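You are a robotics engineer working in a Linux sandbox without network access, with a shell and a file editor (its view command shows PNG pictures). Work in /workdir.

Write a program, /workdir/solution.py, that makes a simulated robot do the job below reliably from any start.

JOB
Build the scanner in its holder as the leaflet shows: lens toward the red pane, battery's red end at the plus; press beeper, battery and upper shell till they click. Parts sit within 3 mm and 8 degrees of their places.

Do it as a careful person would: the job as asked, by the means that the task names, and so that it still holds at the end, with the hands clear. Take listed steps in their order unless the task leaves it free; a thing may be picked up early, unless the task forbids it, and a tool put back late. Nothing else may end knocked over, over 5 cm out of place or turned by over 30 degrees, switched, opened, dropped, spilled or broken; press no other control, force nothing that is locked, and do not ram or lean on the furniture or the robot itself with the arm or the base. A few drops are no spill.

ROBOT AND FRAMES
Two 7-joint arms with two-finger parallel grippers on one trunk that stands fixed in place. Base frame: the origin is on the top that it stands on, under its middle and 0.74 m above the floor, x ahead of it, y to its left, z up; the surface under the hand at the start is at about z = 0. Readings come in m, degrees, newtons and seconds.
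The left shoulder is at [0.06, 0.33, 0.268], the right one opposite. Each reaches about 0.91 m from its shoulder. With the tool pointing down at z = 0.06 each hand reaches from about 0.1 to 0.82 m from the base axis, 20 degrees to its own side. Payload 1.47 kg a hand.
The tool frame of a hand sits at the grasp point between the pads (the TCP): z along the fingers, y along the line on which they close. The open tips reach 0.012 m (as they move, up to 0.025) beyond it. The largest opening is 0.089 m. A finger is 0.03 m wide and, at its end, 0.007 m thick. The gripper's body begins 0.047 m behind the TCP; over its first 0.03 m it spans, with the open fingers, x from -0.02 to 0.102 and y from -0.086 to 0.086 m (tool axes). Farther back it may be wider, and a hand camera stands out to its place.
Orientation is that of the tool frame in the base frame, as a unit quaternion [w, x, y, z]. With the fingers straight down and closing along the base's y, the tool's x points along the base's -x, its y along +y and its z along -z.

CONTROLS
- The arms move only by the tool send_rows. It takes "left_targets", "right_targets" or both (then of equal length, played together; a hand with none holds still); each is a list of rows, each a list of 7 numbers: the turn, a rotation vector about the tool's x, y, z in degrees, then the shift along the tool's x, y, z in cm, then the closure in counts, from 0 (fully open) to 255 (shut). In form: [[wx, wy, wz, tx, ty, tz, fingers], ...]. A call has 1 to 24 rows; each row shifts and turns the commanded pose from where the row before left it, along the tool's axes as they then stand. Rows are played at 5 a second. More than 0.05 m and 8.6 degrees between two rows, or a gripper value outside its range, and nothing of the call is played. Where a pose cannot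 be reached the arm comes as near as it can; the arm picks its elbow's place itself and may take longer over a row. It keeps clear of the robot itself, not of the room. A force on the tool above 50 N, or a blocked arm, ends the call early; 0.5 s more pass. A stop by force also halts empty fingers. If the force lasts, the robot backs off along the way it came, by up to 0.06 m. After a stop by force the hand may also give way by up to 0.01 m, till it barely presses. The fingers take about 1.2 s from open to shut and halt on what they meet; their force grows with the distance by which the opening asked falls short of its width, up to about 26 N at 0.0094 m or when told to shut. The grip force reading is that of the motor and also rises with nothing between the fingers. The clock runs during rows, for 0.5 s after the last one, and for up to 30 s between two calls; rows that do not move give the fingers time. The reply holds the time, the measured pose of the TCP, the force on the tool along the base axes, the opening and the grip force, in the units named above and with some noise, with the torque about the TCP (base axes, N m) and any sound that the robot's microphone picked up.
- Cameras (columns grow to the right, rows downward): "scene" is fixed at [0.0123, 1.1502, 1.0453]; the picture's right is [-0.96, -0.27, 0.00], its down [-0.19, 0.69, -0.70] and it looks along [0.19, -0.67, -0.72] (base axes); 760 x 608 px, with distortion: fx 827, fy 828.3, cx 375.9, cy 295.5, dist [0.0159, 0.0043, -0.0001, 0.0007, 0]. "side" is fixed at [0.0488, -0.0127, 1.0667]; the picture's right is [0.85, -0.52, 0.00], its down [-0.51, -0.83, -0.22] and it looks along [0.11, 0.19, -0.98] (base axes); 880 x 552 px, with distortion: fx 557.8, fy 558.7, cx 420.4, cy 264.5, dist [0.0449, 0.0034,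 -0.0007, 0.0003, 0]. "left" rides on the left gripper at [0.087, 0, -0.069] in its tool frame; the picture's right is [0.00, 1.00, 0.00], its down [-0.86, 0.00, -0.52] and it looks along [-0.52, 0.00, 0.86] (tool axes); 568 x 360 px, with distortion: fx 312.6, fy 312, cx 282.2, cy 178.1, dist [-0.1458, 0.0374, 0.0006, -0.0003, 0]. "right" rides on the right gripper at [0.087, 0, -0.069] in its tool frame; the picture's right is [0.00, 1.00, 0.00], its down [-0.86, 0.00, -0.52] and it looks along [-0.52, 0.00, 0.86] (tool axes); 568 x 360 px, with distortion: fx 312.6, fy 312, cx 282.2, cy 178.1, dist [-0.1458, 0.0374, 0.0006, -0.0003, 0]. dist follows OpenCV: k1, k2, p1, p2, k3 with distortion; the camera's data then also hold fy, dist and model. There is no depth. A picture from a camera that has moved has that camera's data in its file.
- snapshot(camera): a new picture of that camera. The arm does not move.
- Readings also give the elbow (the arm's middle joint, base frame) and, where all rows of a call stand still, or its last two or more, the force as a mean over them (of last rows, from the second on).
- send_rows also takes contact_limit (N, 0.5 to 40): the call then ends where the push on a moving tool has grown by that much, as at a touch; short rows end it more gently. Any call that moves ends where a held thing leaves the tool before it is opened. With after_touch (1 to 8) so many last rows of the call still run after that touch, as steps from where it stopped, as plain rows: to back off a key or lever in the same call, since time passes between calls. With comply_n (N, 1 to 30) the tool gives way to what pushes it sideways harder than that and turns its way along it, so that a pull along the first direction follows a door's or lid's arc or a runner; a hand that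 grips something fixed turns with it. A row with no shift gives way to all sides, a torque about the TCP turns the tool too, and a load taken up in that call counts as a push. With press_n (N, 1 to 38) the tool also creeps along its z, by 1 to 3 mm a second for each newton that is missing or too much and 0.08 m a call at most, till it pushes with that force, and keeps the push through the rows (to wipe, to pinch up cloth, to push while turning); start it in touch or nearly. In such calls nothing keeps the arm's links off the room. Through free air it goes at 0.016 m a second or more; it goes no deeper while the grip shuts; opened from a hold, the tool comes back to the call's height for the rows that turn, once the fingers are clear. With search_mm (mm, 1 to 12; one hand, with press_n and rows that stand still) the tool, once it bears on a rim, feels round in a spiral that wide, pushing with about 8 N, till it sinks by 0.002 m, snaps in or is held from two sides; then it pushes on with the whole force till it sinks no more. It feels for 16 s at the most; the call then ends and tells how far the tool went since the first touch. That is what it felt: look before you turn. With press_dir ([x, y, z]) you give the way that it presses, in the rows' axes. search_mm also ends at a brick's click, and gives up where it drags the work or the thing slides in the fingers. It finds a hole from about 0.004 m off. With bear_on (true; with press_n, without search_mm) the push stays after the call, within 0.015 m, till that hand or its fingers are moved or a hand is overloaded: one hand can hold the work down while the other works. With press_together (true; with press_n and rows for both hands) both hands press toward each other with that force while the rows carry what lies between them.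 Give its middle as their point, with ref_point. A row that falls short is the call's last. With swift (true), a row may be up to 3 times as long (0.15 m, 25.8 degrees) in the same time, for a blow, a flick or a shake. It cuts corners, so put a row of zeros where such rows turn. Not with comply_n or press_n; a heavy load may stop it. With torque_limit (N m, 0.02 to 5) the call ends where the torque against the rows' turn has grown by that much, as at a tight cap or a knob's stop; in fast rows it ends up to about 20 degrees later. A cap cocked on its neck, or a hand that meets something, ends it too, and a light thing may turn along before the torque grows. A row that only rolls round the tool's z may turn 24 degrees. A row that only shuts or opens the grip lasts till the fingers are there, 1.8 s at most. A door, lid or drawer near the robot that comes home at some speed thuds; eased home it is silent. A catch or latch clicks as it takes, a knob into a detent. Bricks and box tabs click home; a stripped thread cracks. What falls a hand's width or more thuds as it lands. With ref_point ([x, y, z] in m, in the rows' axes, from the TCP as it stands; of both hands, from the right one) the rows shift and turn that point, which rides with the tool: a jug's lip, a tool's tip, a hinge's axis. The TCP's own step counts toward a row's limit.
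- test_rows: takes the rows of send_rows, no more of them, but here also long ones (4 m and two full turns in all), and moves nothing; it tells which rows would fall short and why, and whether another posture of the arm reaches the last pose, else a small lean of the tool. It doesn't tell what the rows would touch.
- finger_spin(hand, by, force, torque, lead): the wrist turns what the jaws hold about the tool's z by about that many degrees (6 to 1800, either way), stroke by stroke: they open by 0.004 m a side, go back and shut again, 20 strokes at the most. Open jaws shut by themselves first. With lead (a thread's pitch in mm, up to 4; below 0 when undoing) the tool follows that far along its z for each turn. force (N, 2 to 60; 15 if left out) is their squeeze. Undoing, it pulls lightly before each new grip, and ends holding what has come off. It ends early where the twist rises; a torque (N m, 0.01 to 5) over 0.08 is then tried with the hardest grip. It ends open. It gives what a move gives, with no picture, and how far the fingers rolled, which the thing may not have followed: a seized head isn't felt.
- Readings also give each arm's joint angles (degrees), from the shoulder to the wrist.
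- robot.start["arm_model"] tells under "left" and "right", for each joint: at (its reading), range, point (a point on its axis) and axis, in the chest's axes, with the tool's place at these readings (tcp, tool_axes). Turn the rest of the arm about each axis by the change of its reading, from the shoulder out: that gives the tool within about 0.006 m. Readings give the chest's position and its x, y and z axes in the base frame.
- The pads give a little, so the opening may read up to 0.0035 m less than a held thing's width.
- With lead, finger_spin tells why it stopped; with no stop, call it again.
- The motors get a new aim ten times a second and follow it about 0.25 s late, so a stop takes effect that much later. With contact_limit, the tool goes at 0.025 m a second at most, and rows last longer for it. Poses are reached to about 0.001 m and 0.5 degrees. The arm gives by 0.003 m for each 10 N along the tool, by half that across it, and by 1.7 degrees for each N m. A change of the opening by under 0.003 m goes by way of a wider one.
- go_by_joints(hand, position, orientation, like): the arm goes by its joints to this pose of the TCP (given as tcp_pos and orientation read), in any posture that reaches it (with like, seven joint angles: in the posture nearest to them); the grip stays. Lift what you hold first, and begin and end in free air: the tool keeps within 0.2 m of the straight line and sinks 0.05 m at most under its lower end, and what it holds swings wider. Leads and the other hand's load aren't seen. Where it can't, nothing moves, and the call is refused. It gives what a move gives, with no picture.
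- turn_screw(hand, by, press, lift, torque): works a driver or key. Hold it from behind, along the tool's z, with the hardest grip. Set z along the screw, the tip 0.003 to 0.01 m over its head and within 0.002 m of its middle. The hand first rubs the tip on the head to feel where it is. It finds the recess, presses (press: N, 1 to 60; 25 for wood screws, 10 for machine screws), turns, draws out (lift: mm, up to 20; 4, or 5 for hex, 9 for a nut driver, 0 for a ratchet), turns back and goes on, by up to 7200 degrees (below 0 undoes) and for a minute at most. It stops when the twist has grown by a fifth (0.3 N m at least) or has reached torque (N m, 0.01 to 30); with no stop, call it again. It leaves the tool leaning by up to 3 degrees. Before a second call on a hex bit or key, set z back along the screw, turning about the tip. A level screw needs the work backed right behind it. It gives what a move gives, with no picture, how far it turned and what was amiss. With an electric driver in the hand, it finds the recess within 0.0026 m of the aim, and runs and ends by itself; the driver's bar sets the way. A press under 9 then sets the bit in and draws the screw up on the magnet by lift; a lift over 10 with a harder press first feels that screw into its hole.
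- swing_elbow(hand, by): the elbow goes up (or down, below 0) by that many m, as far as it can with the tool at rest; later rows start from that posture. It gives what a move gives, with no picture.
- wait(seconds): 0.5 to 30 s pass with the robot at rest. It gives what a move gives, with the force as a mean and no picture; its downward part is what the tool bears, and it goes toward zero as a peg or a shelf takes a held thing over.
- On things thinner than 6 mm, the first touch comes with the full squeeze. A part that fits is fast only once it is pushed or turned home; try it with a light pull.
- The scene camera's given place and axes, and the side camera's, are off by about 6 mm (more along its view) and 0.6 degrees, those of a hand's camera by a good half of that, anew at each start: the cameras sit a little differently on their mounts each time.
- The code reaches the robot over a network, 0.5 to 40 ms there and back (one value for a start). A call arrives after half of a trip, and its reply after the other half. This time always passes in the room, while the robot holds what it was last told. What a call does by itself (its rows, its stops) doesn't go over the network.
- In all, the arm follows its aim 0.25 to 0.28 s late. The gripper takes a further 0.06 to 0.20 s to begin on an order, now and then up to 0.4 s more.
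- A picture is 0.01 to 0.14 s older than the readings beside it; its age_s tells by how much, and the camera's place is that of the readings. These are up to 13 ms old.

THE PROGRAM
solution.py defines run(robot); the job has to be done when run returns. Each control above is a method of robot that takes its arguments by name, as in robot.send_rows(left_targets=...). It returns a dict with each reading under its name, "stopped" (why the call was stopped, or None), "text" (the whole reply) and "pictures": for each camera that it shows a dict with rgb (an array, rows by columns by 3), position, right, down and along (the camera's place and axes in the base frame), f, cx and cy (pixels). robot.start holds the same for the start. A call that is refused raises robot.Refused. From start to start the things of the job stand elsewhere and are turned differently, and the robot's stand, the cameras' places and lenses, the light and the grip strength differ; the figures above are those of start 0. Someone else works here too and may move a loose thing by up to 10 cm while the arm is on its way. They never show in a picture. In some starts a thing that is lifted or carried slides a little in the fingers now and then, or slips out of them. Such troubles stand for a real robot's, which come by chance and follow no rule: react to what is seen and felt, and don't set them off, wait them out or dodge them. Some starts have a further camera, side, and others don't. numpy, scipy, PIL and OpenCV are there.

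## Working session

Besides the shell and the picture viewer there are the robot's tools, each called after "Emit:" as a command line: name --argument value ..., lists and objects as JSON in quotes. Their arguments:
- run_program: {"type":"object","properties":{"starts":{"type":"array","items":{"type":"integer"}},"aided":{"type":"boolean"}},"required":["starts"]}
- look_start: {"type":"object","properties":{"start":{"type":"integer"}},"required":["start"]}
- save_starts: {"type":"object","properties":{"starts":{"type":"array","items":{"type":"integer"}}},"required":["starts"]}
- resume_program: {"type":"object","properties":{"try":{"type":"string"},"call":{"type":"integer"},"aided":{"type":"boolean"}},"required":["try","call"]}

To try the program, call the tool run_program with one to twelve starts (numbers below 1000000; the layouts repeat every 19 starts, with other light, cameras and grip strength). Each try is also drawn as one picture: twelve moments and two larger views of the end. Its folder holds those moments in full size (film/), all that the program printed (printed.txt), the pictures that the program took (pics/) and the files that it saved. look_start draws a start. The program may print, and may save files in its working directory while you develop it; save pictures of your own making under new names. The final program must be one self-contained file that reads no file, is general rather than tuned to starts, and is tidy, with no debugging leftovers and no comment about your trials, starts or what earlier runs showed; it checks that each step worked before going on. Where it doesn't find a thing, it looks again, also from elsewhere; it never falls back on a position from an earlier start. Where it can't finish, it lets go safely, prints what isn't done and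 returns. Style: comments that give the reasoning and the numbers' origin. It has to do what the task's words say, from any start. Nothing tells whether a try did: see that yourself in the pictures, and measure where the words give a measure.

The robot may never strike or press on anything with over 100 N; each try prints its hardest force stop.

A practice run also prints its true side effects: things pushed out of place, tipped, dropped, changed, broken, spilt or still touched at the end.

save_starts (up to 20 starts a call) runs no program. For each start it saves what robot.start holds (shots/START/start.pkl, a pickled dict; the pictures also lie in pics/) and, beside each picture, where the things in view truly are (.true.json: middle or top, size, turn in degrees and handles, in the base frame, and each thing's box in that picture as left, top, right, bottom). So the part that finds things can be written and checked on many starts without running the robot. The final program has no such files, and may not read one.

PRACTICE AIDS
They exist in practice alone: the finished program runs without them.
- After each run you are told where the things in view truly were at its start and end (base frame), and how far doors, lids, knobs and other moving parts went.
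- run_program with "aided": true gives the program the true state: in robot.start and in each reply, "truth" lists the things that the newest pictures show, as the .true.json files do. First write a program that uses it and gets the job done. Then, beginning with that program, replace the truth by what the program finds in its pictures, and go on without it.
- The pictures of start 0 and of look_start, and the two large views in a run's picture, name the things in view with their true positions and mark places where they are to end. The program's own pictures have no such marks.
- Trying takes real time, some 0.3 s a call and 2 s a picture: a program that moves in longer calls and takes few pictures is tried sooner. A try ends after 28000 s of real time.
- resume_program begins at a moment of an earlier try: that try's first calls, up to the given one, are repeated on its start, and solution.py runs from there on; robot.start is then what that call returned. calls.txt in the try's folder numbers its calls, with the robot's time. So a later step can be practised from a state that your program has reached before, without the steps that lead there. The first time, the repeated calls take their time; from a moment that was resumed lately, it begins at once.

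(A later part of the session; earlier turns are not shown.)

```bash
cd /workdir; cat dev/kin0.py; cat dev/parts0.py
```

```text
def unit(v):
    v = np.asarray(v, float)
    return v / np.maximum(np.linalg.norm(v, axis=-1, keepdims=True), 1e-12)


def spin(axis, angle):
    """Rotation matrices about an axis (angle in degrees; both may be stacks)."""
    vec = np.asarray(axis, float) * np.radians(angle)[..., None]
    return Rotation.from_rotvec(vec.reshape(-1, 3)).as_matrix().reshape(vec.shape[:-1] + (3, 3))


def apply(R, v):
    return np.einsum("...ij,...j->...i", R, v)


def dot(a, b):
    return (a * b).sum(-1)


def wrap(angle, period=360.0):
    return (angle + period / 2) % period - period / 2


def angle_about(axis, a, b):
    """The turn about an axis, in degrees, that takes a to b."""
    return np.degrees(np.arctan2(dot(axis, np.cross(a, b)), dot(a, b) - dot(a, axis) * dot(b, axis)))


class Kinematics:
    """Forward and inverse kinematics of one arm, from the robot's own arm model."""

    def __init__(self, model, chest, chest_axes):
        frame = np.array(chest_axes, float).T
        self.at = np.array(model["at"], float)
        self.low, self.high = np.array(model["range"], float).T
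        self.points = np.array(model["point"], float) @ frame.T + chest
        self.axes = unit(np.array(model["axis"], float) @ frame.T)
        self.tcp = frame @ np.array(model["tcp"], float) + chest
        self.tool = Rotation.from_matrix(frame @ np.array(model["tool_axes"], float).T).as_matrix()
        self.shoulder = self.points[0]

    def links(self, q):
        """The motion (R, t) of each link away from the model's posture, for a stack of postures."""
        turns = spin(self.axes, np.asarray(q, float) - self.at)
        R, t, out = np.eye(3), np.zeros(3), []
        for j in range(7):
            turn = turns[..., j, :, :]
            t = t + apply(R, self.points[j] - apply(turn, self.points[j]))
            R = R @ turn
            out.append((R, t))
        return out

    def forward(self, q):
        R, t = self.links(q)[6]
        return apply(R, self.tcp) + t, R @ self.tool

    def inverse(self, p, R, step=5.0):
        """Postures within the joint ranges that reach a pose, one family member per step of joint 7.

        With joint 7 given, the wrist's middle is known. Its distance from the shoulder gives the
        elbow's angle, and the elbow's swing follows from axes 5 and 6 being square to each other.
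        """
        a, S, E, W0 = self.axes, self.shoulder, self.points[3], self.points[4]
        q7 = np.arange(self.low[6], self.high[6] + 1e-6, step)
        back = spin(a[6], self.at[6] - q7)
        G = R @ self.tool.T @ back
        W = p + apply(R @ self.tool.T, apply(back, W0 - self.points[6]) + self.points[6] - self.tcp)
        upper, fore = S - E, W0 - E
        lu, lf = np.linalg.norm(upper), np.linalg.norm(fore)
        cosine = (lu ** 2 + lf ** 2 - dot(W - S, W - S)) / (2 * lu * lf)
        now = angle_about(a[3], upper, fore)
        d4 = np.sign(now) * np.degrees(np.arccos(np.clip(cosine, -1, 1))) - now
        R4 = spin(a[3], d4)
        u, v = unit(apply(R4, fore) - upper), unit(W - S)
        n = unit(np.cross(u, v))
        R0 = spin(n, angle_about(n, u, v))
        f, a6 = apply(R0 @ R4, a[4]), apply(G, a[5])
        C = dot(f, v) * dot(a6, v)
        A, B = dot(f, a6) - C, dot(np.cross(v, f), a6)
        ratio = -C / np.maximum(np.hypot(A, B), 1e-9)
        valid = (abs(cosine) < 1) & (abs(ratio) < 1)
        found = []
        for swing in (1, -1):
            R3 = spin(v, np.degrees(np.arctan2(B, A) + swing * np.arccos(np.clip(ratio, -1, 1)))) @ R0
            rest = np.swapaxes(R3 @ R4, 1, 2) @ G
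            d5 = angle_about(a[4], a[5], apply(rest, a[5]))
            d6 = angle_about(a[5], a[4], apply(spin(a[4], -d5) @ rest, a[4]))
            a3 = apply(R3, a[2])
            for sign in (1, -1):
                d2 = sign * np.degrees(np.arccos(np.clip(dot(a[0], a3), -1, 1))) - self.at[1]
                R2 = spin(a[1], d2)
                d1 = angle_about(a[0], apply(R2, a[2]), a3)
                d3 = angle_about(a[2], a[1], apply(np.swapaxes(spin(a[0], d1) @ R2, 1, 2) @ R3, a[1]))
                q = self.at + np.stack([d1, d2, d3, d4, d5, d6, q7 - self.at[6]], 1)
                middle = (self.low + self.high) / 2
                q = middle + wrap(q - middle)
                found.append(q[valid & np.all((q >= self.low) & (q <= self.high), 1)])
        return np.vstack(found)
# ---------------------------------------------------------------------------------------------
# The things. Sizes are in mm, measured in the hand cameras' pictures. Each thing's frame lies
# under the middle of its bounding box; the holder shares the frame of the shell that it takes.

OUTLINE = [(-38.3, 87.5), (-42.5, 85.1), (-52.2, 48.4), (-49.1, 43.2), (-7.7, 32.8), (2.0, 26.2), (2.0, -68.4),
           (-2.8, -75.8), (-2.8, -83.3), (1.2, -87.4), (39.2, -87.4), (43.2, -83.1), (43.2, -75.6), (38.0, -68.1),
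           (38.0, 16.8), (47.2, 31.0), (51.8, 47.8), (50.8, 58.3), (42.3, 66.9)]
HEAD = at(0, 0, 0, -15)  # the scanner's head is bent against its handle
PLATE_TOP = 12.0


def block(x0, x1, y0, y1, z0, z1, colour, edges="tbu", place=Pose(), side=None):
    return Prism(rect(x0, x1, y0, y1), z0, z1, colour, edges, place, side)


def mark(outline, z, colour, place=Pose()):
    return Prism(outline, z, z, colour, "t", place)


def frame(x0, x1, y0, y1, z0, z1, place=Pose()):
    """The four thin walls of a pocket in the shell; only their crests show."""
    walls = [(x0, x0 + 1, y0, y1), (x1 - 1, x1, y0, y1), (x0, x1, y0, y0 + 1), (x0, x1, y1 - 1, y1)]
    return [block(*wall, z0, z1, "shell", "t", place) for wall in walls]


HOLDER = Shape(
    [block(-71.6, 71.5, -102.8, 106.2, 0, PLATE_TOP, "steel", ""), mark(OUTLINE, PLATE_TOP, "yellow")]
    + [Prism(circle(x, y, 5, 8), PLATE_TOP, PLATE_TOP + 11, "steel", "")
       for x, y in ((-47, 85), (-13.5, 87), (-28, 34.5), (54, 37.5), (-2.5, -61), (44, -61), (6.5, -91), (34.7, -91))])

LOWER_WALLS = [
    [(-50.3, 54.7), (-52, 48.3), (-48.9, 43.2), (-7.5, 32.7), (2.1, 26.3), (2.1, 21.2), (4.3, 21.2), (4.3, 27.5),
     (-6.7, 34.9), (-47.1, 45.1), (-49.4, 48.9), (-48, 54.1)],
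    [(2.2, 4), (2.1, -68.3), (-2.8, -75.9), (-2.8, -83.3), (1.3, -87.5), (10.5, -87.5), (10.5, -85), (2, -85),
     (-0.5, -82.4), (-0.5, -76.6), (4.4, -69), (4.5, 4)],
    [(29.7, -87.4), (39.2, -87.4), (43.1, -83.2), (43.1, -75.8), (37.9, -68.2), (37.9, 16.7), (47.3, 31.3),
     (51.8, 47.6), (50.8, 58.2), (42.6, 66.5), (24, 71.2), (23.4, 69), (41.3, 64.5), (48.6, 57.2), (49.5, 47.4),
     (45.3, 32.4), (35.6, 17.2), (35.6, -69), (40.6, -76.4), (40.6, -82.1), (38.1, -84.9), (29.7, -84.9)],
    [(15.4, 74.2), (-37.6, 87.6), (-42.2, 84.9), (-43.8, 78.8), (-41.5, 78.2), (-40.2, 83.4), (-37.4, 85),
     (14.8, 71.8)]]
LOWER = Shape(
    [Prism(OUTLINE, 1.5, 4, "shell", "b"), mark(rect(12, 28, -16.5, -5.5), 4.1, "red")]
    + frame(-52.1, -25.4, 38.4, 66.1, 4, 12, HEAD) + frame(12.7, 27.4, 2.7, 22.4, 4, 10.9)
    + [Prism(wall, 4, 15.8, "shell", "t") for wall in LOWER_WALLS]
    + [block(15, 25, y - 0.6, y + 0.6, 4, 19.7, "metal", "t") for y in (-3.2, -71.5)])

UPPER_TOP = [(-37.6, 85.6), (-41.1, 83.9), (-50.4, 48.6), (-48.0, 44.6), (-7.1, 34.3), (3.6, 27.0), (3.6, -68.8),
             (-1.2, -76.2), (-1.2, -82.6), (1.9, -85.9), (38.4, -85.9), (41.6, -82.5), (41.6, -76.0),
             (36.4, -68.5), (36.4, 17.3), (45.7, 31.6), (50.2, 48.0), (49.3, 57.6), (41.5, 65.4)]
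UPPER = Shape(
    [Prism(OUTLINE, 0, 15.5, "shell", "tb"), Prism(UPPER_TOP, 15.5, 17, "shell", ""),
     mark(rect(-22, 22, -9, 9), 17.1, "white", at(0.4, 54.2, 0, -15))]
    + [mark(rect(9.2, 31.3, -10.9 - 8 * k, -7.9 - 8 * k), 17.1, "shell") for k in range(7)])

LENS_FACE = at(-10.3, 0, 11) * Pose(spin([0, 1, 0], -90.0))
ENGINE = Shape([block(-10.3, 10.3, -10.75, 10.75, 0, 22, "metal"), mark(rect(-10.3, -3.7, -9.5, 9.5), 22.1, "black"),
                Prism(rect(-9.5, 9.5, -9.5, 9.5), 0.1, 0.1, "black", "", LENS_FACE)])
BOARD = Shape(
    [block(-25.6, 25.6, -12.6, 12.6, 0, 1.6, "green", "t")]
    + [mark(circle(x, y, 2.4), 1.6, "green") for x, y in ((-20.7, -6.0), (20.45, 3.9))]
    + [mark(rect(*chip), 2.4, "black")
       for chip in ((-23.6, -18.5, 1.4, 8.7), (18.9, 23.1, -9.7, -4.4), (1.8, 9, 7.8, 11.1))]
    + [Prism(circle(9, -2, 8), 1.6, 6, "steel", "t"), mark(circle(9, -2, 6.3), 6.1, "green"),
       block(-15.5, -1.8, -7.7, 7.7, 1.6, 17, "metal", "tu")])
BEEPER = Shape([Prism(circle(0, 0, 5.45), 0, 16, "black"), mark(circle(0, 0, 1.75, 12), 16.1, "yellow")])
SWITCH = Shape([block(-4.5, 4.5, -7, 7, 0, 21, "white")])
TRIGGER = Shape([Prism([(8.4, -10.8), (8.4, 10.8), (4.5, 10.8), (4.5, 7.3), (-4.4, 7.3), (-5.6, 1.1), (-8.7, -6.1),
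                        (-8.3, -7.3), (4.5, -7.3), (4.5, -10.8)], 0, 22, "orange")])
PANE = Shape([block(-14.9, 14.9, -1.9, 1.9, 0, 23, "ruby")])
LENS = Shape([block(-6.9, 6.9, -1.9, 1.9, 0, 23, "lime")])
CONTACT = Shape([block(-11.9, 11.9, -1.9, 1.9, 0, 23, "metal")])
BATTERY_AXIS = at(0, 0, 9) * Pose(spin([1, 0, 0], -90.0))
BATTERY = Shape([Prism(circle(0, 0, 9), -32.5, 20, "blue", place=BATTERY_AXIS),
                 Prism(circle(0, 0, 9), 20, 32.5, "red", place=BATTERY_AXIS)])
RACK = Shape([block(-55, 55, -70, 70, 0, 8, "wood", "t")]
             + [block(x, x + 4, -28, 28, 8, 13, "wood", "t") for x in (16.9, 40.6)])

# The leaflet is a leaning sheet; its frame lies under the middle of its lower edge.
LEAFLET_WIDTH, LEAFLET_HEIGHT, LEAFLET_SLOPE = 420.0, 265.0, np.radians(60)
LEAFLET = Shape([mark(rect(-LEAFLET_WIDTH / 2, LEAFLET_WIDTH / 2, 0, LEAFLET_HEIGHT / np.sin(LEAFLET_SLOPE)), 0,
                      "paper", Pose(spin([1, 0, 0], np.degrees(LEAFLET_SLOPE))))], spacing=5)


class Part:
    """A part of the scanner.

    seat: its place in the lower shell's frame. grip: where the middle between the fingertips goes,
    with the fingers closing along its y. width: what they meet there (mm). period: the turn that
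    leaves the part looking the same. in_rack: where the rack keeps it.
    """

    def __init__(self, name, shape, seat, grip, width, period=360, in_rack=None):
        self.name, self.shape, self.seat, self.grip = name, shape, seat, grip
        self.width, self.period, self.in_rack = width * MM, period, in_rack

    def twins(self, pose):
        """All poses in which the part looks as it does in this one."""
        return [pose * at(0, 0, 0, turn) for turn in range(0, 360, self.period)]


# The seated parts stand 9 to 11 mm over the shell's wall, so the fingertips take their top 8 mm.
# The grips are set off sideways where the 30 mm wide fingers would land on a neighbour, and the
# plates are held by their ends because no finger fits in beside their faces.
LOWER_SHELL = Part("lower shell", LOWER, at(0, 0, 0), at(20, -25, 4, 90), 36)
UPPER_SHELL = Part("upper shell", UPPER, at(0, 0, 15), at(20, -10, 5, 90), 36)
PARTS = [
    LOWER_SHELL,
    Part("scan engine", ENGINE, HEAD * at(-38.78, 52.27, 4), at(0, 0, 14, 90), 20.6),
    Part("red pane", PANE, HEAD * at(-57.5, 52.27, 4, 90), at(0, 4, 15, 90), 30, 180, at(-24.6, -45, 8)),
    Part("lamp lens", LENS, HEAD * at(0.15, 70.1, 4), at(0, 0, 15, 90), 14, 180, at(-24.6, 0, 8)),
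    Part("board", BOARD, HEAD * at(3.78, 52.3, 8), at(-8.65, -3, 10, 90), 13.7),
    Part("beeper", BEEPER, HEAD * at(12.78, 50.3, 9.6), at(7, -0.4, 10.5, -3), 11, 30),
    Part("switch", SWITCH, at(20, 12.56, 4), at(0, 3, 14, 90), 9, 180),
    Part("trigger", TRIGGER, at(0.45, 12.56, 4), at(-2, 0, 14), 21.6),
    Part("battery", BATTERY, at(20.04, -37.2, 6.6), at(0, 0, 6, 90), 18, 360, at(30.7, 0, 8)),
    Part("contact plate", CONTACT, at(20.08, -82.2, 4), at(0, -4, 15, 90), 24, 180, at(-24.6, 45, 8)),
    UPPER_SHELL,
]
```

```bash
cd /workdir; cat dev/arm1.py; cat dev/job1.py
```

```text
# ---------------------------------------------------------------------------------------------
# The arms

FINGERS_DOWN = np.diag([-1.0, 1.0, -1.0])
OPEN = 0.0888
# The gripper, measured: its opening (mm) at each closure, and how far the tips then reach beyond
# the TCP, from touching the table.
COUNTS = (250, 225, 210, 190, 170, 150, 100, 0)
OPENINGS = (1.7, 10.4, 15.9, 22.7, 29.8, 36.8, 54.0, 88.8)
TIP_REACH = (24.7, 25.0, 25.2, 25.3, 25.1, 24.6, 22.5, 12.5)
SHUT = 255
TRAVEL_HEIGHT = 0.125  # of the TCP: a held part then clears the finished scanner by 4 cm
# Balls that wrap the gripper: x, y, z in the tool frame and radius. They stand for the housing,
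# the camera on its bracket and the box opposite it.
HAND_BALLS = np.array([(0, 0, -0.20, 0.042), (0, 0, -0.155, 0.042), (0, 0.02, -0.11, 0.04),
                       (0, -0.02, -0.11, 0.04), (0, 0.03, -0.07, 0.026), (0, -0.03, -0.07, 0.026),
                       (0.09, 0, -0.078, 0.024), (0.058, 0, -0.11, 0.02), (-0.052, 0, -0.11, 0.028)])
# The same for the robot's own stand at the base origin: foot, bracket and the pole that leans back.
STAND_BALLS = np.array([(0, 0, 0.02, 0.045), (0, 0, 0.06, 0.04)]
                       + [(x, 0, 0.095, 0.028) for x in (0.035, 0, -0.04, -0.07)]
                       + [(-0.01 - 0.2 * (z - 0.1), 0, z, 0.018) for z in np.arange(0.13, 0.9, 0.03)])


class Failed(Exception):
    """A step did not work out; the text says how."""


def tip_reach(width):
    return float(np.interp(width / MM, OPENINGS, TIP_REACH)) * MM


def hand_pose(position, heading, lean=0.0):
    """Fingers down with the camera's side toward heading; lean swings the camera up and over."""
    return Pose(turn_z(heading - 180) @ spin([0, 1, 0], lean) @ FINGERS_DOWN, position)


def finger_boxes(width):
    """The corners, in the tool frame, of the boxes that wrap both fingers: pad, rib and linkage."""
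    tip, half = tip_reach(width), width / 2
    spans = [(0.016, 0, 0.0075, 0, 0.045), (0.015, 0, 0.014, 0.015, 0.05), (0.02, 0.002, 0.024, 0.032, 0.07),
             (0.02, 0.01, 0.05, 0.047, 0.07)]
    return [np.array([(sx * x, side * (half + y), tip - z) for sx in (1, -1) for y in (y0, y1) for z in (z0, z1)])
            for x, y0, y1, z0, z1 in spans for side in (1, -1)]


class Arm:
    def __init__(self, cell, name):
        start = cell.reading
        self.cell, self.name, self.mount = cell, name, Mount()
        self.kin = kin = Kinematics(start["arm_model"][name], np.array(start["chest position"]), start["chest axes"])
        self.side = np.sign(kin.shoulder[1])
        self.closure, self.rest = 0, self.q
        self.hand_in_camera = View(start["pictures"][name], self.mount).given.inv() * self.pose
        S, E, W, a = kin.shoulder, kin.points[3], kin.points[4], kin.axes
        upper, fore = unit(kin.points[2] - S), a[4] * np.sign(a[4] @ (E - W))
        # (link, middle, radius) of the balls that wrap the arm, sized from the pictures.
        self.balls = [(0, S - UP * d, 0.05) for d in (0.07, 0.12, 0.17, 0.22)]
        self.balls += [(0, S + a[1] * d, 0.055) for d in (-0.045, 0.045)]
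        self.balls += [(1, S + upper * d, 0.05) for d in (0.08, 0.15, 0.22)]
        self.balls += [(2, E + a[3] * d, 0.055) for d in (-0.04, 0.04)]
        self.balls += [(4, W + fore * d, 0.05) for d in (0.28, 0.21, 0.14, 0.07)]
        self.balls += [(5, W + a[5] * d, 0.045) for d in (-0.025, 0.025)]
        self.balls += [(6, kin.tcp - kin.tool[:, 2] * 0.25, 0.045)]

    def read(self, what):
        return self.cell.reading[f"{self.name}_{what}"]

    @property
    def q(self):
        return np.array(self.read("joint angles"), float)

    @property
    def pose(self):
        w, x, y, z = self.read("orientation")
        return Pose(Rotation.from_quat([x, y, z, w]).as_matrix(), self.read("tcp_pos"))

    @property
    def width(self):
        return self.read("width")

    @property
    def other(self):
        return next(arm for arm in self.cell.arms if arm is not self)

    # Planning

    def body(self, q, width=OPEN):
        """Middles and radii of the balls round arm, hand and (the last four) fingers."""
        links = self.kin.links(q)
        arm = [apply(links[k][0], c) + links[k][1] for k, c, _ in self.balls]
        fingers = [(0, s * (width / 2 + out), z, r) for out, z, r in ((0.017, -0.04, 0.024), (0.0, 0.005, 0.018))
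                   for s in (1, -1)]
        hand = np.vstack([HAND_BALLS, fingers])
        R, t = links[6]
        tool = [apply(R, self.kin.tool @ c + self.kin.tcp) + t for c in hand[:, :3]]
        return np.stack(arm + tool, -2), np.r_[[r for _, _, r in self.balls], hand[:, 3]]

    def clearance(self, q, width):
        """The least gap (m) to the room, the stand, the resting other arm and itself, for each posture."""
        c, r = self.body(q, width)
        oc, orad = self.other.body(self.other.rest)

        def gap(own, middles, radii):
            return np.linalg.norm(c[:, own, None] - middles, axis=-1) - r[own, None] - radii

        moving, wrist, hand = slice(6, None), slice(15, None), slice(18, None)
        spared = np.r_[np.zeros(24), 0.018, 0.018, 0.018, np.full(4, 0.008)]
        gaps = [gap(moving, oc, orad + 0.038) + spared[moving, None],
                gap(moving, STAND_BALLS[:, :3], STAND_BALLS[:, 3]),
                gap(wrist, c[:, None, :8], r[:8] + 0.024) + spared[wrist, None],
                gap(hand, c[:, None, 11:13], r[11:13]),
                c[:, 6:-4, 2] - r[6:-4] - 0.02,
                self.cell.room_distance(c[:, moving]) - r[moving]]
        return np.min([g.reshape(len(c), -1).min(1) for g in gaps], 0)

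    def strain(self, q):
        """How poor a posture is for straight moves: near a joint's end, or near a singular one."""
        spare = np.minimum(q - self.kin.low, self.kin.high - q)
        cost = (np.clip(1 - spare / (30, 30, 30, 14, 20, 20, 30), 0, 1) ** 2).sum(1) * 6
        cost += 6 * np.clip(1 - abs(q[:, 5]) / 28, 0, 1) ** 2 + 3 * np.clip(1 - q[:, 3] / 45, 0, 1) ** 2
        return cost + (q[:, 2] / 70) ** 2  # a swung elbow is kept for places that need it

    def postures(self, pose, width):
        """The clear postures for a pose and their costs."""
        q = self.kin.inverse(pose.t, pose.R)
        q = q[(abs(q[:, 2]) < 120) & (q[:, 5] > 10)]
        if not len(q):
            return q, np.zeros(0)
        room = self.clearance(q, width)
        cost = self.strain(q) + 2 * np.clip(1 - room / 0.03, 0, 1) ** 2
        return q[room > 0.004], cost[room > 0.004]

    def plan(self, poses, width):
        """The cost and the first posture of the best way through poses that follow each other closely."""
        q, cost = self.postures(poses[-1], width)
        for pose in poses[-2::-1]:
            before, own = self.postures(pose, width)
            if not len(q) or not len(before):
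                return np.inf, None
            jump = abs(before[:, None] - q).max(2)
            q, cost = before, own + np.where(jump < 50, cost + (jump / 50) ** 2, np.inf).min(1)
        if not len(q):
            return np.inf, None
        return cost.min() / len(poses), q[cost.argmin()]

    def is_clear(self, a, b):
        """Whether the straight way between two postures keeps off everything."""
        q = np.linspace(a, b, int(abs(b - a).max() / 4) + 3)
        room, height = self.clearance(q, self.width), self.kin.forward(q)[0][:, 2]
        # Ends that are tight themselves may be left and reached as tightly.
        inward = np.minimum(np.linalg.norm(q - a, axis=1), np.linalg.norm(q - b, axis=1))
        need = np.minimum(min(room[0], room[-1]) - 0.003 + inward * 0.0005, 0.02)
        return bool(np.all(room >= need) and height.min() >= min(height[0], height[-1], TRAVEL_HEIGHT) - 0.012)

    def route(self, goal):
        """Postures that lead to the goal: straight if that is clear, else by random detours."""
        start = self.q
        if self.is_clear(start, goal):
            return [goal]
        spread = np.maximum(abs(goal - start) * 0.3, (25, 20, 15, 25, 20, 25, 30))
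        vias = (start + goal) / 2 + self.cell.random.normal(size=(400, 7)) * spread
        vias = vias[np.all((vias > self.kin.low + 5) & (vias < self.kin.high - 5), 1)]
        vias = vias[(self.clearance(vias, self.width) > 0.03) & (self.kin.forward(vias)[0][:, 2] > TRAVEL_HEIGHT)]
        vias = sorted(vias, key=lambda v: np.linalg.norm(v - start) + np.linalg.norm(v - goal))
        outward, inward = [], []
        for via in vias[:150]:
            out, back = self.is_clear(start, via), self.is_clear(via, goal)
            if out and back:
                return [via, goal]
            outward += [via] * out
            inward += [via] * back
        for a in outward[:12]:
            for b in inward[:12]:
                if self.is_clear(a, b):
                    return [a, b, goal]
        raise Failed(f"the {self.name} arm finds no clear way")

    # Moving

    def go_by_joints(self, q, pose=None):
        """One joint move, split where the tool would swing wide, so the robot takes it as planned."""
        way = self.kin.forward(np.linspace(self.q, q, 9))[0]
        if np.linalg.norm(way - np.linspace(way[0], way[-1], 9), axis=1).max() > 0.15:
            self.go_by_joints((self.q + q) / 2)
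            return self.go_by_joints(q, pose)
        pose = pose or Pose(*self.kin.forward(q)[::-1])
        x, y, z, w = Rotation.from_matrix(pose.R).as_quat()
        try:
            self.cell.call("go_by_joints", hand=self.name, position=pose.t.tolist(), orientation=[w, x, y, z],
                           like=q.tolist())
        except Failed:
            print('REFUSED',self.q,q)
            # Rows can trace the same way; only the elbow is then left to the robot.
            for p, R in zip(*self.kin.forward(np.linspace(self.q, q, int(abs(q - self.q).max() / 25) + 2)[1:-1])):
                self.move(Pose(R, p), step=0.04, settle=0)
            self.move(pose, step=0.04)
        if self.pose.gap(pose)[0] > 0.01:
            raise Failed(f"the {self.name} arm was stopped on its way")

    def travel(self, pose, q=None):
        """Go to a pose in free air, with the other arm out of the way."""
        if q is None:
            q = self.plan([pose], self.width)[1]
        if q is None:
            raise Failed(f"the {self.name} arm cannot get there")
        self.other.park()
        self.rise()
        for via in self.route(q)[:-1]:
            self.go_by_joints(via)
        self.go_by_joints(q, pose)

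    def park(self):
        if abs(self.q - self.rest).max() > 10:
            self.rise()
            for via in self.route(self.rest):
                self.go_by_joints(via)

    def rise(self, height=TRAVEL_HEIGHT):
        if self.pose.t[2] < height - 0.01:
            self.move(self.pose.shifted(UP * (height - self.pose.t[2])), settle=0)

    def send(self, rows, **options):
        return self.cell.call("send_rows", **{self.name + "_targets": [[*map(float, row), self.closure]
                                                                      for row in rows]}, **options)

    def move(self, target, step=0.025, settle=1, **options):
        """A straight move; settle adds still rows so the arm has arrived when the call returns."""
        now = self.pose
        distance, angle = now.gap(target)
        count = int(np.clip(np.ceil(max(distance / step, angle / 7)), 1, 24 - settle))
        turn = Rotation.from_matrix(now.R.T @ target.R).as_rotvec() / count
        shift = now.R.T @ (target.t - now.t) / count
        rows = [np.r_[np.degrees(turn), 100 * Rotation.from_rotvec(-k * turn).apply(shift)] for k in range(count)]
        return self.send(rows + [np.zeros(6)] * settle, **options)

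    def align(self, target):
        """Move and correct once or twice: the joints' friction leaves about 0.5 mm after each move."""
        for _ in range(3):
            self.move(target)
            distance, angle = self.pose.gap(target)
            if distance < 0.6 * MM and angle < 0.4:
                break

    def feel(self, target, limit, step=0.002):
        """Move gently toward a target; tells whether something stopped the hand by that force."""
        return bool(self.move(target, step=step, settle=0, contact_limit=limit)["stopped"])

    def set_fingers(self, closure):
        self.closure = int(round(closure))
        self.send([np.zeros(6)] * 2)

    def open_to(self, width):
        self.set_fingers(np.interp(width / MM, OPENINGS, COUNTS))

    def look(self):
        """A picture from the hand's camera, with the robot itself masked out."""
        view = View(self.cell.call("snapshot", camera=self.name)["pictures"][self.name], self.mount)
        view.hand = view.given * self.hand_in_camera
        for box in finger_boxes(self.width):
            view.cover(view.hand(box))
        balls = [STAND_BALLS] + [np.c_[arm.body(arm.q)][:18 if arm is self else None] for arm in self.cell.arms]
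        for x, y, z, radius in np.vstack(balls):
            view.cover_ball((x, y, z), radius + 0.004)
        return view


class Cell:
    """The robot with its newest readings, and what stands in the arms' way."""

    def __init__(self, robot):
        self.robot, self.reading = robot, dict(robot.start)
        self.random = np.random.default_rng(0)
        self.leaflet = None
        self.arms = [Arm(self, "left"), Arm(self, "right")]

    def call(self, control, **arguments):
        try:
            reply = getattr(self.robot, control)(**arguments)
        except self.robot.Refused as refusal:
            raise Failed(f"{control} was refused: {refusal}") from None
        self.reading.update(reply)
        return reply

    def room_distance(self, points):
        """How far points are from the leaflet and from the wall behind the table."""
        if self.leaflet is None:
            # Until it is found, it may stand anywhere in the far half of the table.
            gap = np.maximum(0.38 - points[..., 0], points[..., 2] - LEAFLET_HEIGHT * MM)
        else:
            x, y, z = np.moveaxis(self.leaflet.inv()(points), -1, 0)
            face = z * np.cos(LEAFLET_SLOPE) - y * np.sin(LEAFLET_SLOPE)
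            across = np.maximum(face, z - LEAFLET_HEIGHT * MM)
            beside = abs(x) - LEAFLET_WIDTH * MM / 2
            gap = np.where((across > 0) & (beside > 0), np.hypot(across, beside), np.maximum(across, beside))
        return np.minimum(gap, 0.72 - points[..., 0])
import pickle,time
NAMES={'lower shell':'lower scanner shell','scan engine':'scan engine','red pane':'red scanner pane','lamp lens':'green lamp lens','board':'green circuit board','beeper':'black beeper','switch':'white trigger switch','trigger':'orange trigger','battery':'blue battery','contact plate':'charging contact plate','upper shell':'upper scanner shell'}
np.set_printoptions(suppress=True,precision=2,linewidth=170)
def sp(p): return f"{p.t*1000} yaw {p.yaw:.1f} tilt {p.tilt:.1f}"
def sm(m): return f"mount {m.fix.t*1000} {Rotation.from_matrix(m.fix.R).as_rotvec(degrees=True)}"
TRUTH={};N=[0,0]
_call=Cell.call
def call(self,control,**k):
    r=_call(self,control,**k);N[0]+=1
    for t in r.get('truth',[]) or []: TRUTH[t['name']]=t
    ex=[l for l in r['text'].split('\n') if not l.startswith(('left','right','clock','chest')) and control in('send_rows','wait') and 'stopped in' not in l]+[k for k in r if 'sound' in k]
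    if (r['stopped'] and 'as much as was asked' not in r['stopped']) or ex: print('   call',N[0],control,(r['stopped'] or '')[:110],ex)
    return r
Cell.call=call
_look=Arm.look
def look(self,tag='v'):
    v=_look(self);N[1]+=1
    pickle.dump(dict(pictures={self.name:self.cell.reading['pictures'][self.name]},reading={k:x for k,x in self.cell.reading.items() if k not in('pictures','truth')},truth=dict(TRUTH),fix=(self.mount.fix.R,self.mount.fix.t),free=np.packbits(v.free)),open(f'{tag.replace(" ","")}_{N[1]:03d}.pkl','wb'))
    return v
Arm.look=look
def true_pose(name):
    t=TRUTH[name];return Pose.flat(*t['centre'][:2],t['centre'][2]-t['size'][2]/2,t['yaw'])

def above(pose): return pose.shifted(UP*(TRAVEL_HEIGHT-pose.t[2]))
def hold(part,flip,lean=0.): return part.grip*hand_pose((0,0,abs(lean)*MM/6),flip,lean)*Pose(t=(0,0,-tip_reach(part.width)))
LEVEL=(20,20,1.5,1e-3,1e-3,20)
class Job:
    def __init__(self,robot):
        self.cell=Cell(robot);self.arms=self.cell.arms;self.built=[]
    def survey(self):
        views=[]
        for arm in self.arms: arm.rise(0.32);arm.rest=arm.q
        for arm in self.arms:
            s=arm.side
            for pose in (hand_pose((0.34,s*0.45,0.30),0),) if 0 else ():
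                pass
            arm.travel(hand_pose((0.34,s*0.45,0.31),0));views.append(arm.look('survey'));arm.rest=arm.q
        for arm in self.arms:
            s=arm.side
            for pose in (hand_pose((0.46,s*0.22,0.36),0,35),hand_pose((0.33,s*0.04,0.31),0)):
                arm.travel(pose);views.append(arm.look('survey'))
            arm.rest=arm.plan([hand_pose((.26,.53*s,.25),45*s)],OPEN)[1]
        l=TRUTH['leaflet'];self.cell.leaflet=Pose.flat(*l['centre'][:2],0,l['yaw'])*at(0,-96.5)
        best=None
        for v in views:
            r=v.rgb.astype(float)+4;a=np.log(r[...,0]/r[...,1]);b=np.log(r[...,2]/r[...,1])
            n,lab,st,ce=cv2.connectedComponentsWithStats(((b<-0.7)&(abs(a-.16)<.15)).astype(np.uint8))
            for k in np.argsort(-st[1:,4])[:1]+1:
                y,x=np.nonzero(lab==k);P=v.on_level(np.c_[x,y],.012).mean(0)
                p,s=refine(HOLDER,Pose.flat(*P[:2],0,-90)*at(-12,-15),[v],reaches=(10,6,4,2));s*=min(1,len(HOLDER.visible(p,v))/300)
                if best is None or s>best[0]: best=s,p
        self.holder=best[1];print('holder',sp(self.holder),best[0])
    def calibrate(self,arm):
        views=[];c=self.holder((0.008,0.005,0));out=np.degrees(np.arctan2(*(c-arm.kin.shoulder)[1::-1]))
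        for turn,lean,z in ((-110,0,.125),(-40,0,.125),(0,30,.14),(40,0,.125),(110,0,.125)):
            pose=hand_pose(c+UP*z,out+turn,lean)*Pose(t=(-0.001*lean,0,0))
            if arm.plan([pose],OPEN)[1] is None: print('skip',turn);continue
            arm.travel(pose);views.append(arm.look('holder'))
        self.holder,s=refine(HOLDER,self.holder,views,(20,20,2,1e-3,1e-3,20),(16,12,8,5,3,2,1.5,1.5),calibrate=True)
        print('calibrated',arm.name,sp(self.holder),round(s,2),sm(arm.mount))
        for v in views: print('   ',(refine(HOLDER,self.holder,[v],LEVEL,(2,1.5))[0].t-self.holder.t)*1000)
    def choose(self,part,pose,goal):
        options=[]
        for arm in self.arms:
            for flip,lean in [(f,l) for f in (0,180) for l in (0.,-12.,12.)]:
                h=hold(part,flip,lean);c2,q2=arm.plan([above(goal*h),goal*h],part.width+.006)
                if q2 is None: continue
                for twin in part.twins(pose):
                    c1,q1=arm.plan([above(twin*h),twin*h],part.width+.014)
                    if q1 is not None: options.append((abs(lean)/8+c1+c2+0.3*(abs(arm.q-arm.rest).max()<10),arm,h,twin,q1,q2))
        if not options: raise Failed('no grasp')
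        return min(options,key=lambda o:o[0])
    def others(self): return [(p.shape,self.shell*p.seat) for p in self.built]
    def fit(self,part):
        print('=====',part.name,'call',N[0],'clock',self.cell.reading['clock'])
        pickle.dump(dict(holder=(self.holder.R,self.holder.t),shell=(self.shell.R,self.shell.t),leaf=(self.cell.leaflet.R,self.cell.leaflet.t),fix=[(a.mount.fix.R,a.mount.fix.t) for a in self.arms],rest=[a.rest for a in self.arms],closure=[a.closure for a in self.arms],truth=TRUTH,model=self.cell.reading['arm_model']),open(f'state{N[0]}.pk','wb'))
        pose=true_pose(NAMES[part.name]);goal=self.shell*part.seat
        cost,arm,h,pose,q1,q2=self.choose(part,pose,goal);print(arm.name,round(cost,1),q1,q2)
        arm.travel(above(pose*h),q1)
        arm.closure=int(np.interp(part.width/MM+16,OPENINGS,COUNTS))
        arm.move(above(pose*h)*Pose(t=(-0.04,0,0.02)));v1=arm.look(part.name)
        t=true_pose(NAMES[part.name]);pose=min(part.twins(t),key=lambda p:p.gap(pose)[1])
        loose=LEVEL if part.period!=30 else LEVEL[:5]+(1e-3,)
        pose,s=refine(part.shape,pose,[v1],loose,(5,3,2,1.5));print('first',sp(pose),round(s,2),'truth',sp(t))
        arm.move((pose*h).shifted(UP*0.03));v2=arm.look(part.name)
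        pose,s=refine(part.shape,pose,[v1,v2],loose,(3,2,1.5,1.5));print('second',sp(pose),round(s,2))
        arm.align((pose*h).shifted(UP*0.016))
        hit=arm.feel(pose*h,5,0.003);print('down',hit,(arm.pose.t-(pose*h).t)*1000)
        assert not hit
        arm.set_fingers(SHUT);print('width',arm.width,arm.read('finger_force'),arm.read('wrist_force'))
        off=(h.inv().t-(arm.pose.inv()*pose).t)*(1,0,1);held=h.inv().shifted(-off);print('off',off*1000)
        arm.move(arm.pose.shifted(UP*0.03));v=arm.look(part.name)
        p,s=refine(part.shape,v.hand*held,[v],(3,3,3,3,3,3),(3,2,1.5));print('in hand',sp(held.inv()*v.hand.inv()*p),round(s,2),arm.width)
        arm.travel(above(goal*h),q2)
        arm.move((goal*held.inv()).shifted(UP*0.035));v=arm.look(part.name)
        p,s=refine(part.shape,v.hand*held,[v],(3,3,3,3,3,3),(3,2,1.5));print('in hand',sp(held.inv()*v.hand.inv()*p),round(s,2),arm.width)
        if part is LOWER_SHELL:
            p,s=refine(HOLDER,self.holder,[v],LEVEL,(3,2,1.5),[(part.shape,v.hand*held)]);self.shell=p*at(0,0,PLATE_TOP)
        else:
            self.shell,s=refine(LOWER,self.shell,[v],LEVEL,(3,2,1.5),self.others()+[(part.shape,v.hand*held)])
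        print('shell',sp(self.shell),round(s,2))
        target=self.shell*part.seat*held.inv()
        arm.align(target.shifted(UP*0.015));print('aligned',(arm.pose.t-target.t)*1000)
        hit=arm.feel(target.shifted(-UP*0.004),8,0.0015);print('in',hit,(arm.pose.t-target.t)*1000,arm.read('wrist_force'),arm.width)
        if arm.pose.t[2]-target.t[2]>0.001:
            hit=arm.feel(target.shifted(-UP*0.006),18,0.001);print('again',hit,(arm.pose.t-target.t)*1000,arm.read('wrist_force'),arm.width)
        if arm.pose.t[2]-target.t[2]>0.003 and part.name in ('board','switch','trigger','contact plate','red pane','lamp lens','scan engine','lower shell'):
            r=arm.send([np.zeros(6)]*2,press_n=10,search_mm=4);print('search',(arm.pose.t-target.t)*1000,r['text'][:400])
        arm.look(part.name)
        arm.open_to(part.width+0.004);print('opened',arm.width,arm.read('wrist_force'))
        arm.move(arm.pose.shifted(UP*0.06));v=arm.look(part.name)
        if part is LOWER_SHELL: self.shell,s=refine(LOWER,self.shell,[v],LEVEL,(3,2,1.5));print('placed',sp(self.shell),s)
        else:
            p,s=refine(part.shape,self.shell*part.seat,[v],(3,3,3,3,3,3),(4,3,2,1.5),self.others()+[(LOWER,self.shell)]);print('seated',sp((self.shell*part.seat).inv()*p),round(s,2))
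            self.built.append(part)
        print('TRUE',TRUTH.get(NAMES[part.name]),'want',sp(self.shell*part.seat))
        spots={'beeper':[(0,0,16,0)],'battery':[(0,0,18,90)],'upper shell':[(15,10,17,0),(-30,62,17,0),(30,45,17,0),(20,-62,17,0)]}.get(part.name,[])
        for x,y,z,_ in spots:
            tip=Pose(arm.pose.R,(self.shell*part.seat)(np.array([x,y,z])*MM))*Pose(t=(0,0,-tip_reach(0)))
            if part.name=='beeper': tip=Pose(arm.pose.R,(self.shell*part.seat)(np.array([7,0,z])*MM)+UP*tip_reach(0))
            arm.closure=250;arm.move(tip.shifted(UP*0.03),settle=4);arm.move(tip.shifted(UP*0.01))
            for lim in (4,15,25):
                hit=arm.feel(tip.shifted(-UP*0.012),lim,0.001);print('press',lim,hit,(arm.pose.t-tip.t)*1000,arm.read('wrist_force'))
            arm.move(tip.shifted(UP*0.03));arm.look(part.name);print('TRUE',TRUTH.get(NAMES[part.name]))
        if spots: arm.rise();arm.look(part.name);print('TRUE',TRUTH.get(NAMES[part.name]))

RESUME=None
def run(robot):
    if RESUME:
        S=pickle.load(open(RESUME[0],'rb'));first=pickle.load(open(f'/workdir/shots/{RESUME[2]}/start.pkl','rb'));first['arm_model']=S['model']
        real=robot.start;robot.start=first;job=Job(robot);job.cell.call('wait',seconds=0.5);TRUTH.update(S['truth']);N[0]=int(RESUME[0].split('state')[1][:-3])+1
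        job.holder=Pose(*S['holder']);job.shell=Pose(*S['shell']);job.cell.leaflet=Pose(*S['leaf'])
        for a,f,r,c in zip(job.arms,S['fix'],S['rest'],S['closure']): a.mount.fix=Pose(*f);a.rest=r;a.closure=c
        job.built=PARTS[1:RESUME[1]];todo=PARTS[RESUME[1]:]
    else:
        for t in robot.start['truth']: TRUTH[t['name']]=t
        job=Job(robot);job.survey()
        for arm in job.arms[::-1]: job.calibrate(arm)
        job.shell=job.holder*at(0,0,PLATE_TOP);todo=PARTS
    for part in todo: job.fit(part)
    for arm in job.arms: arm.park()
```

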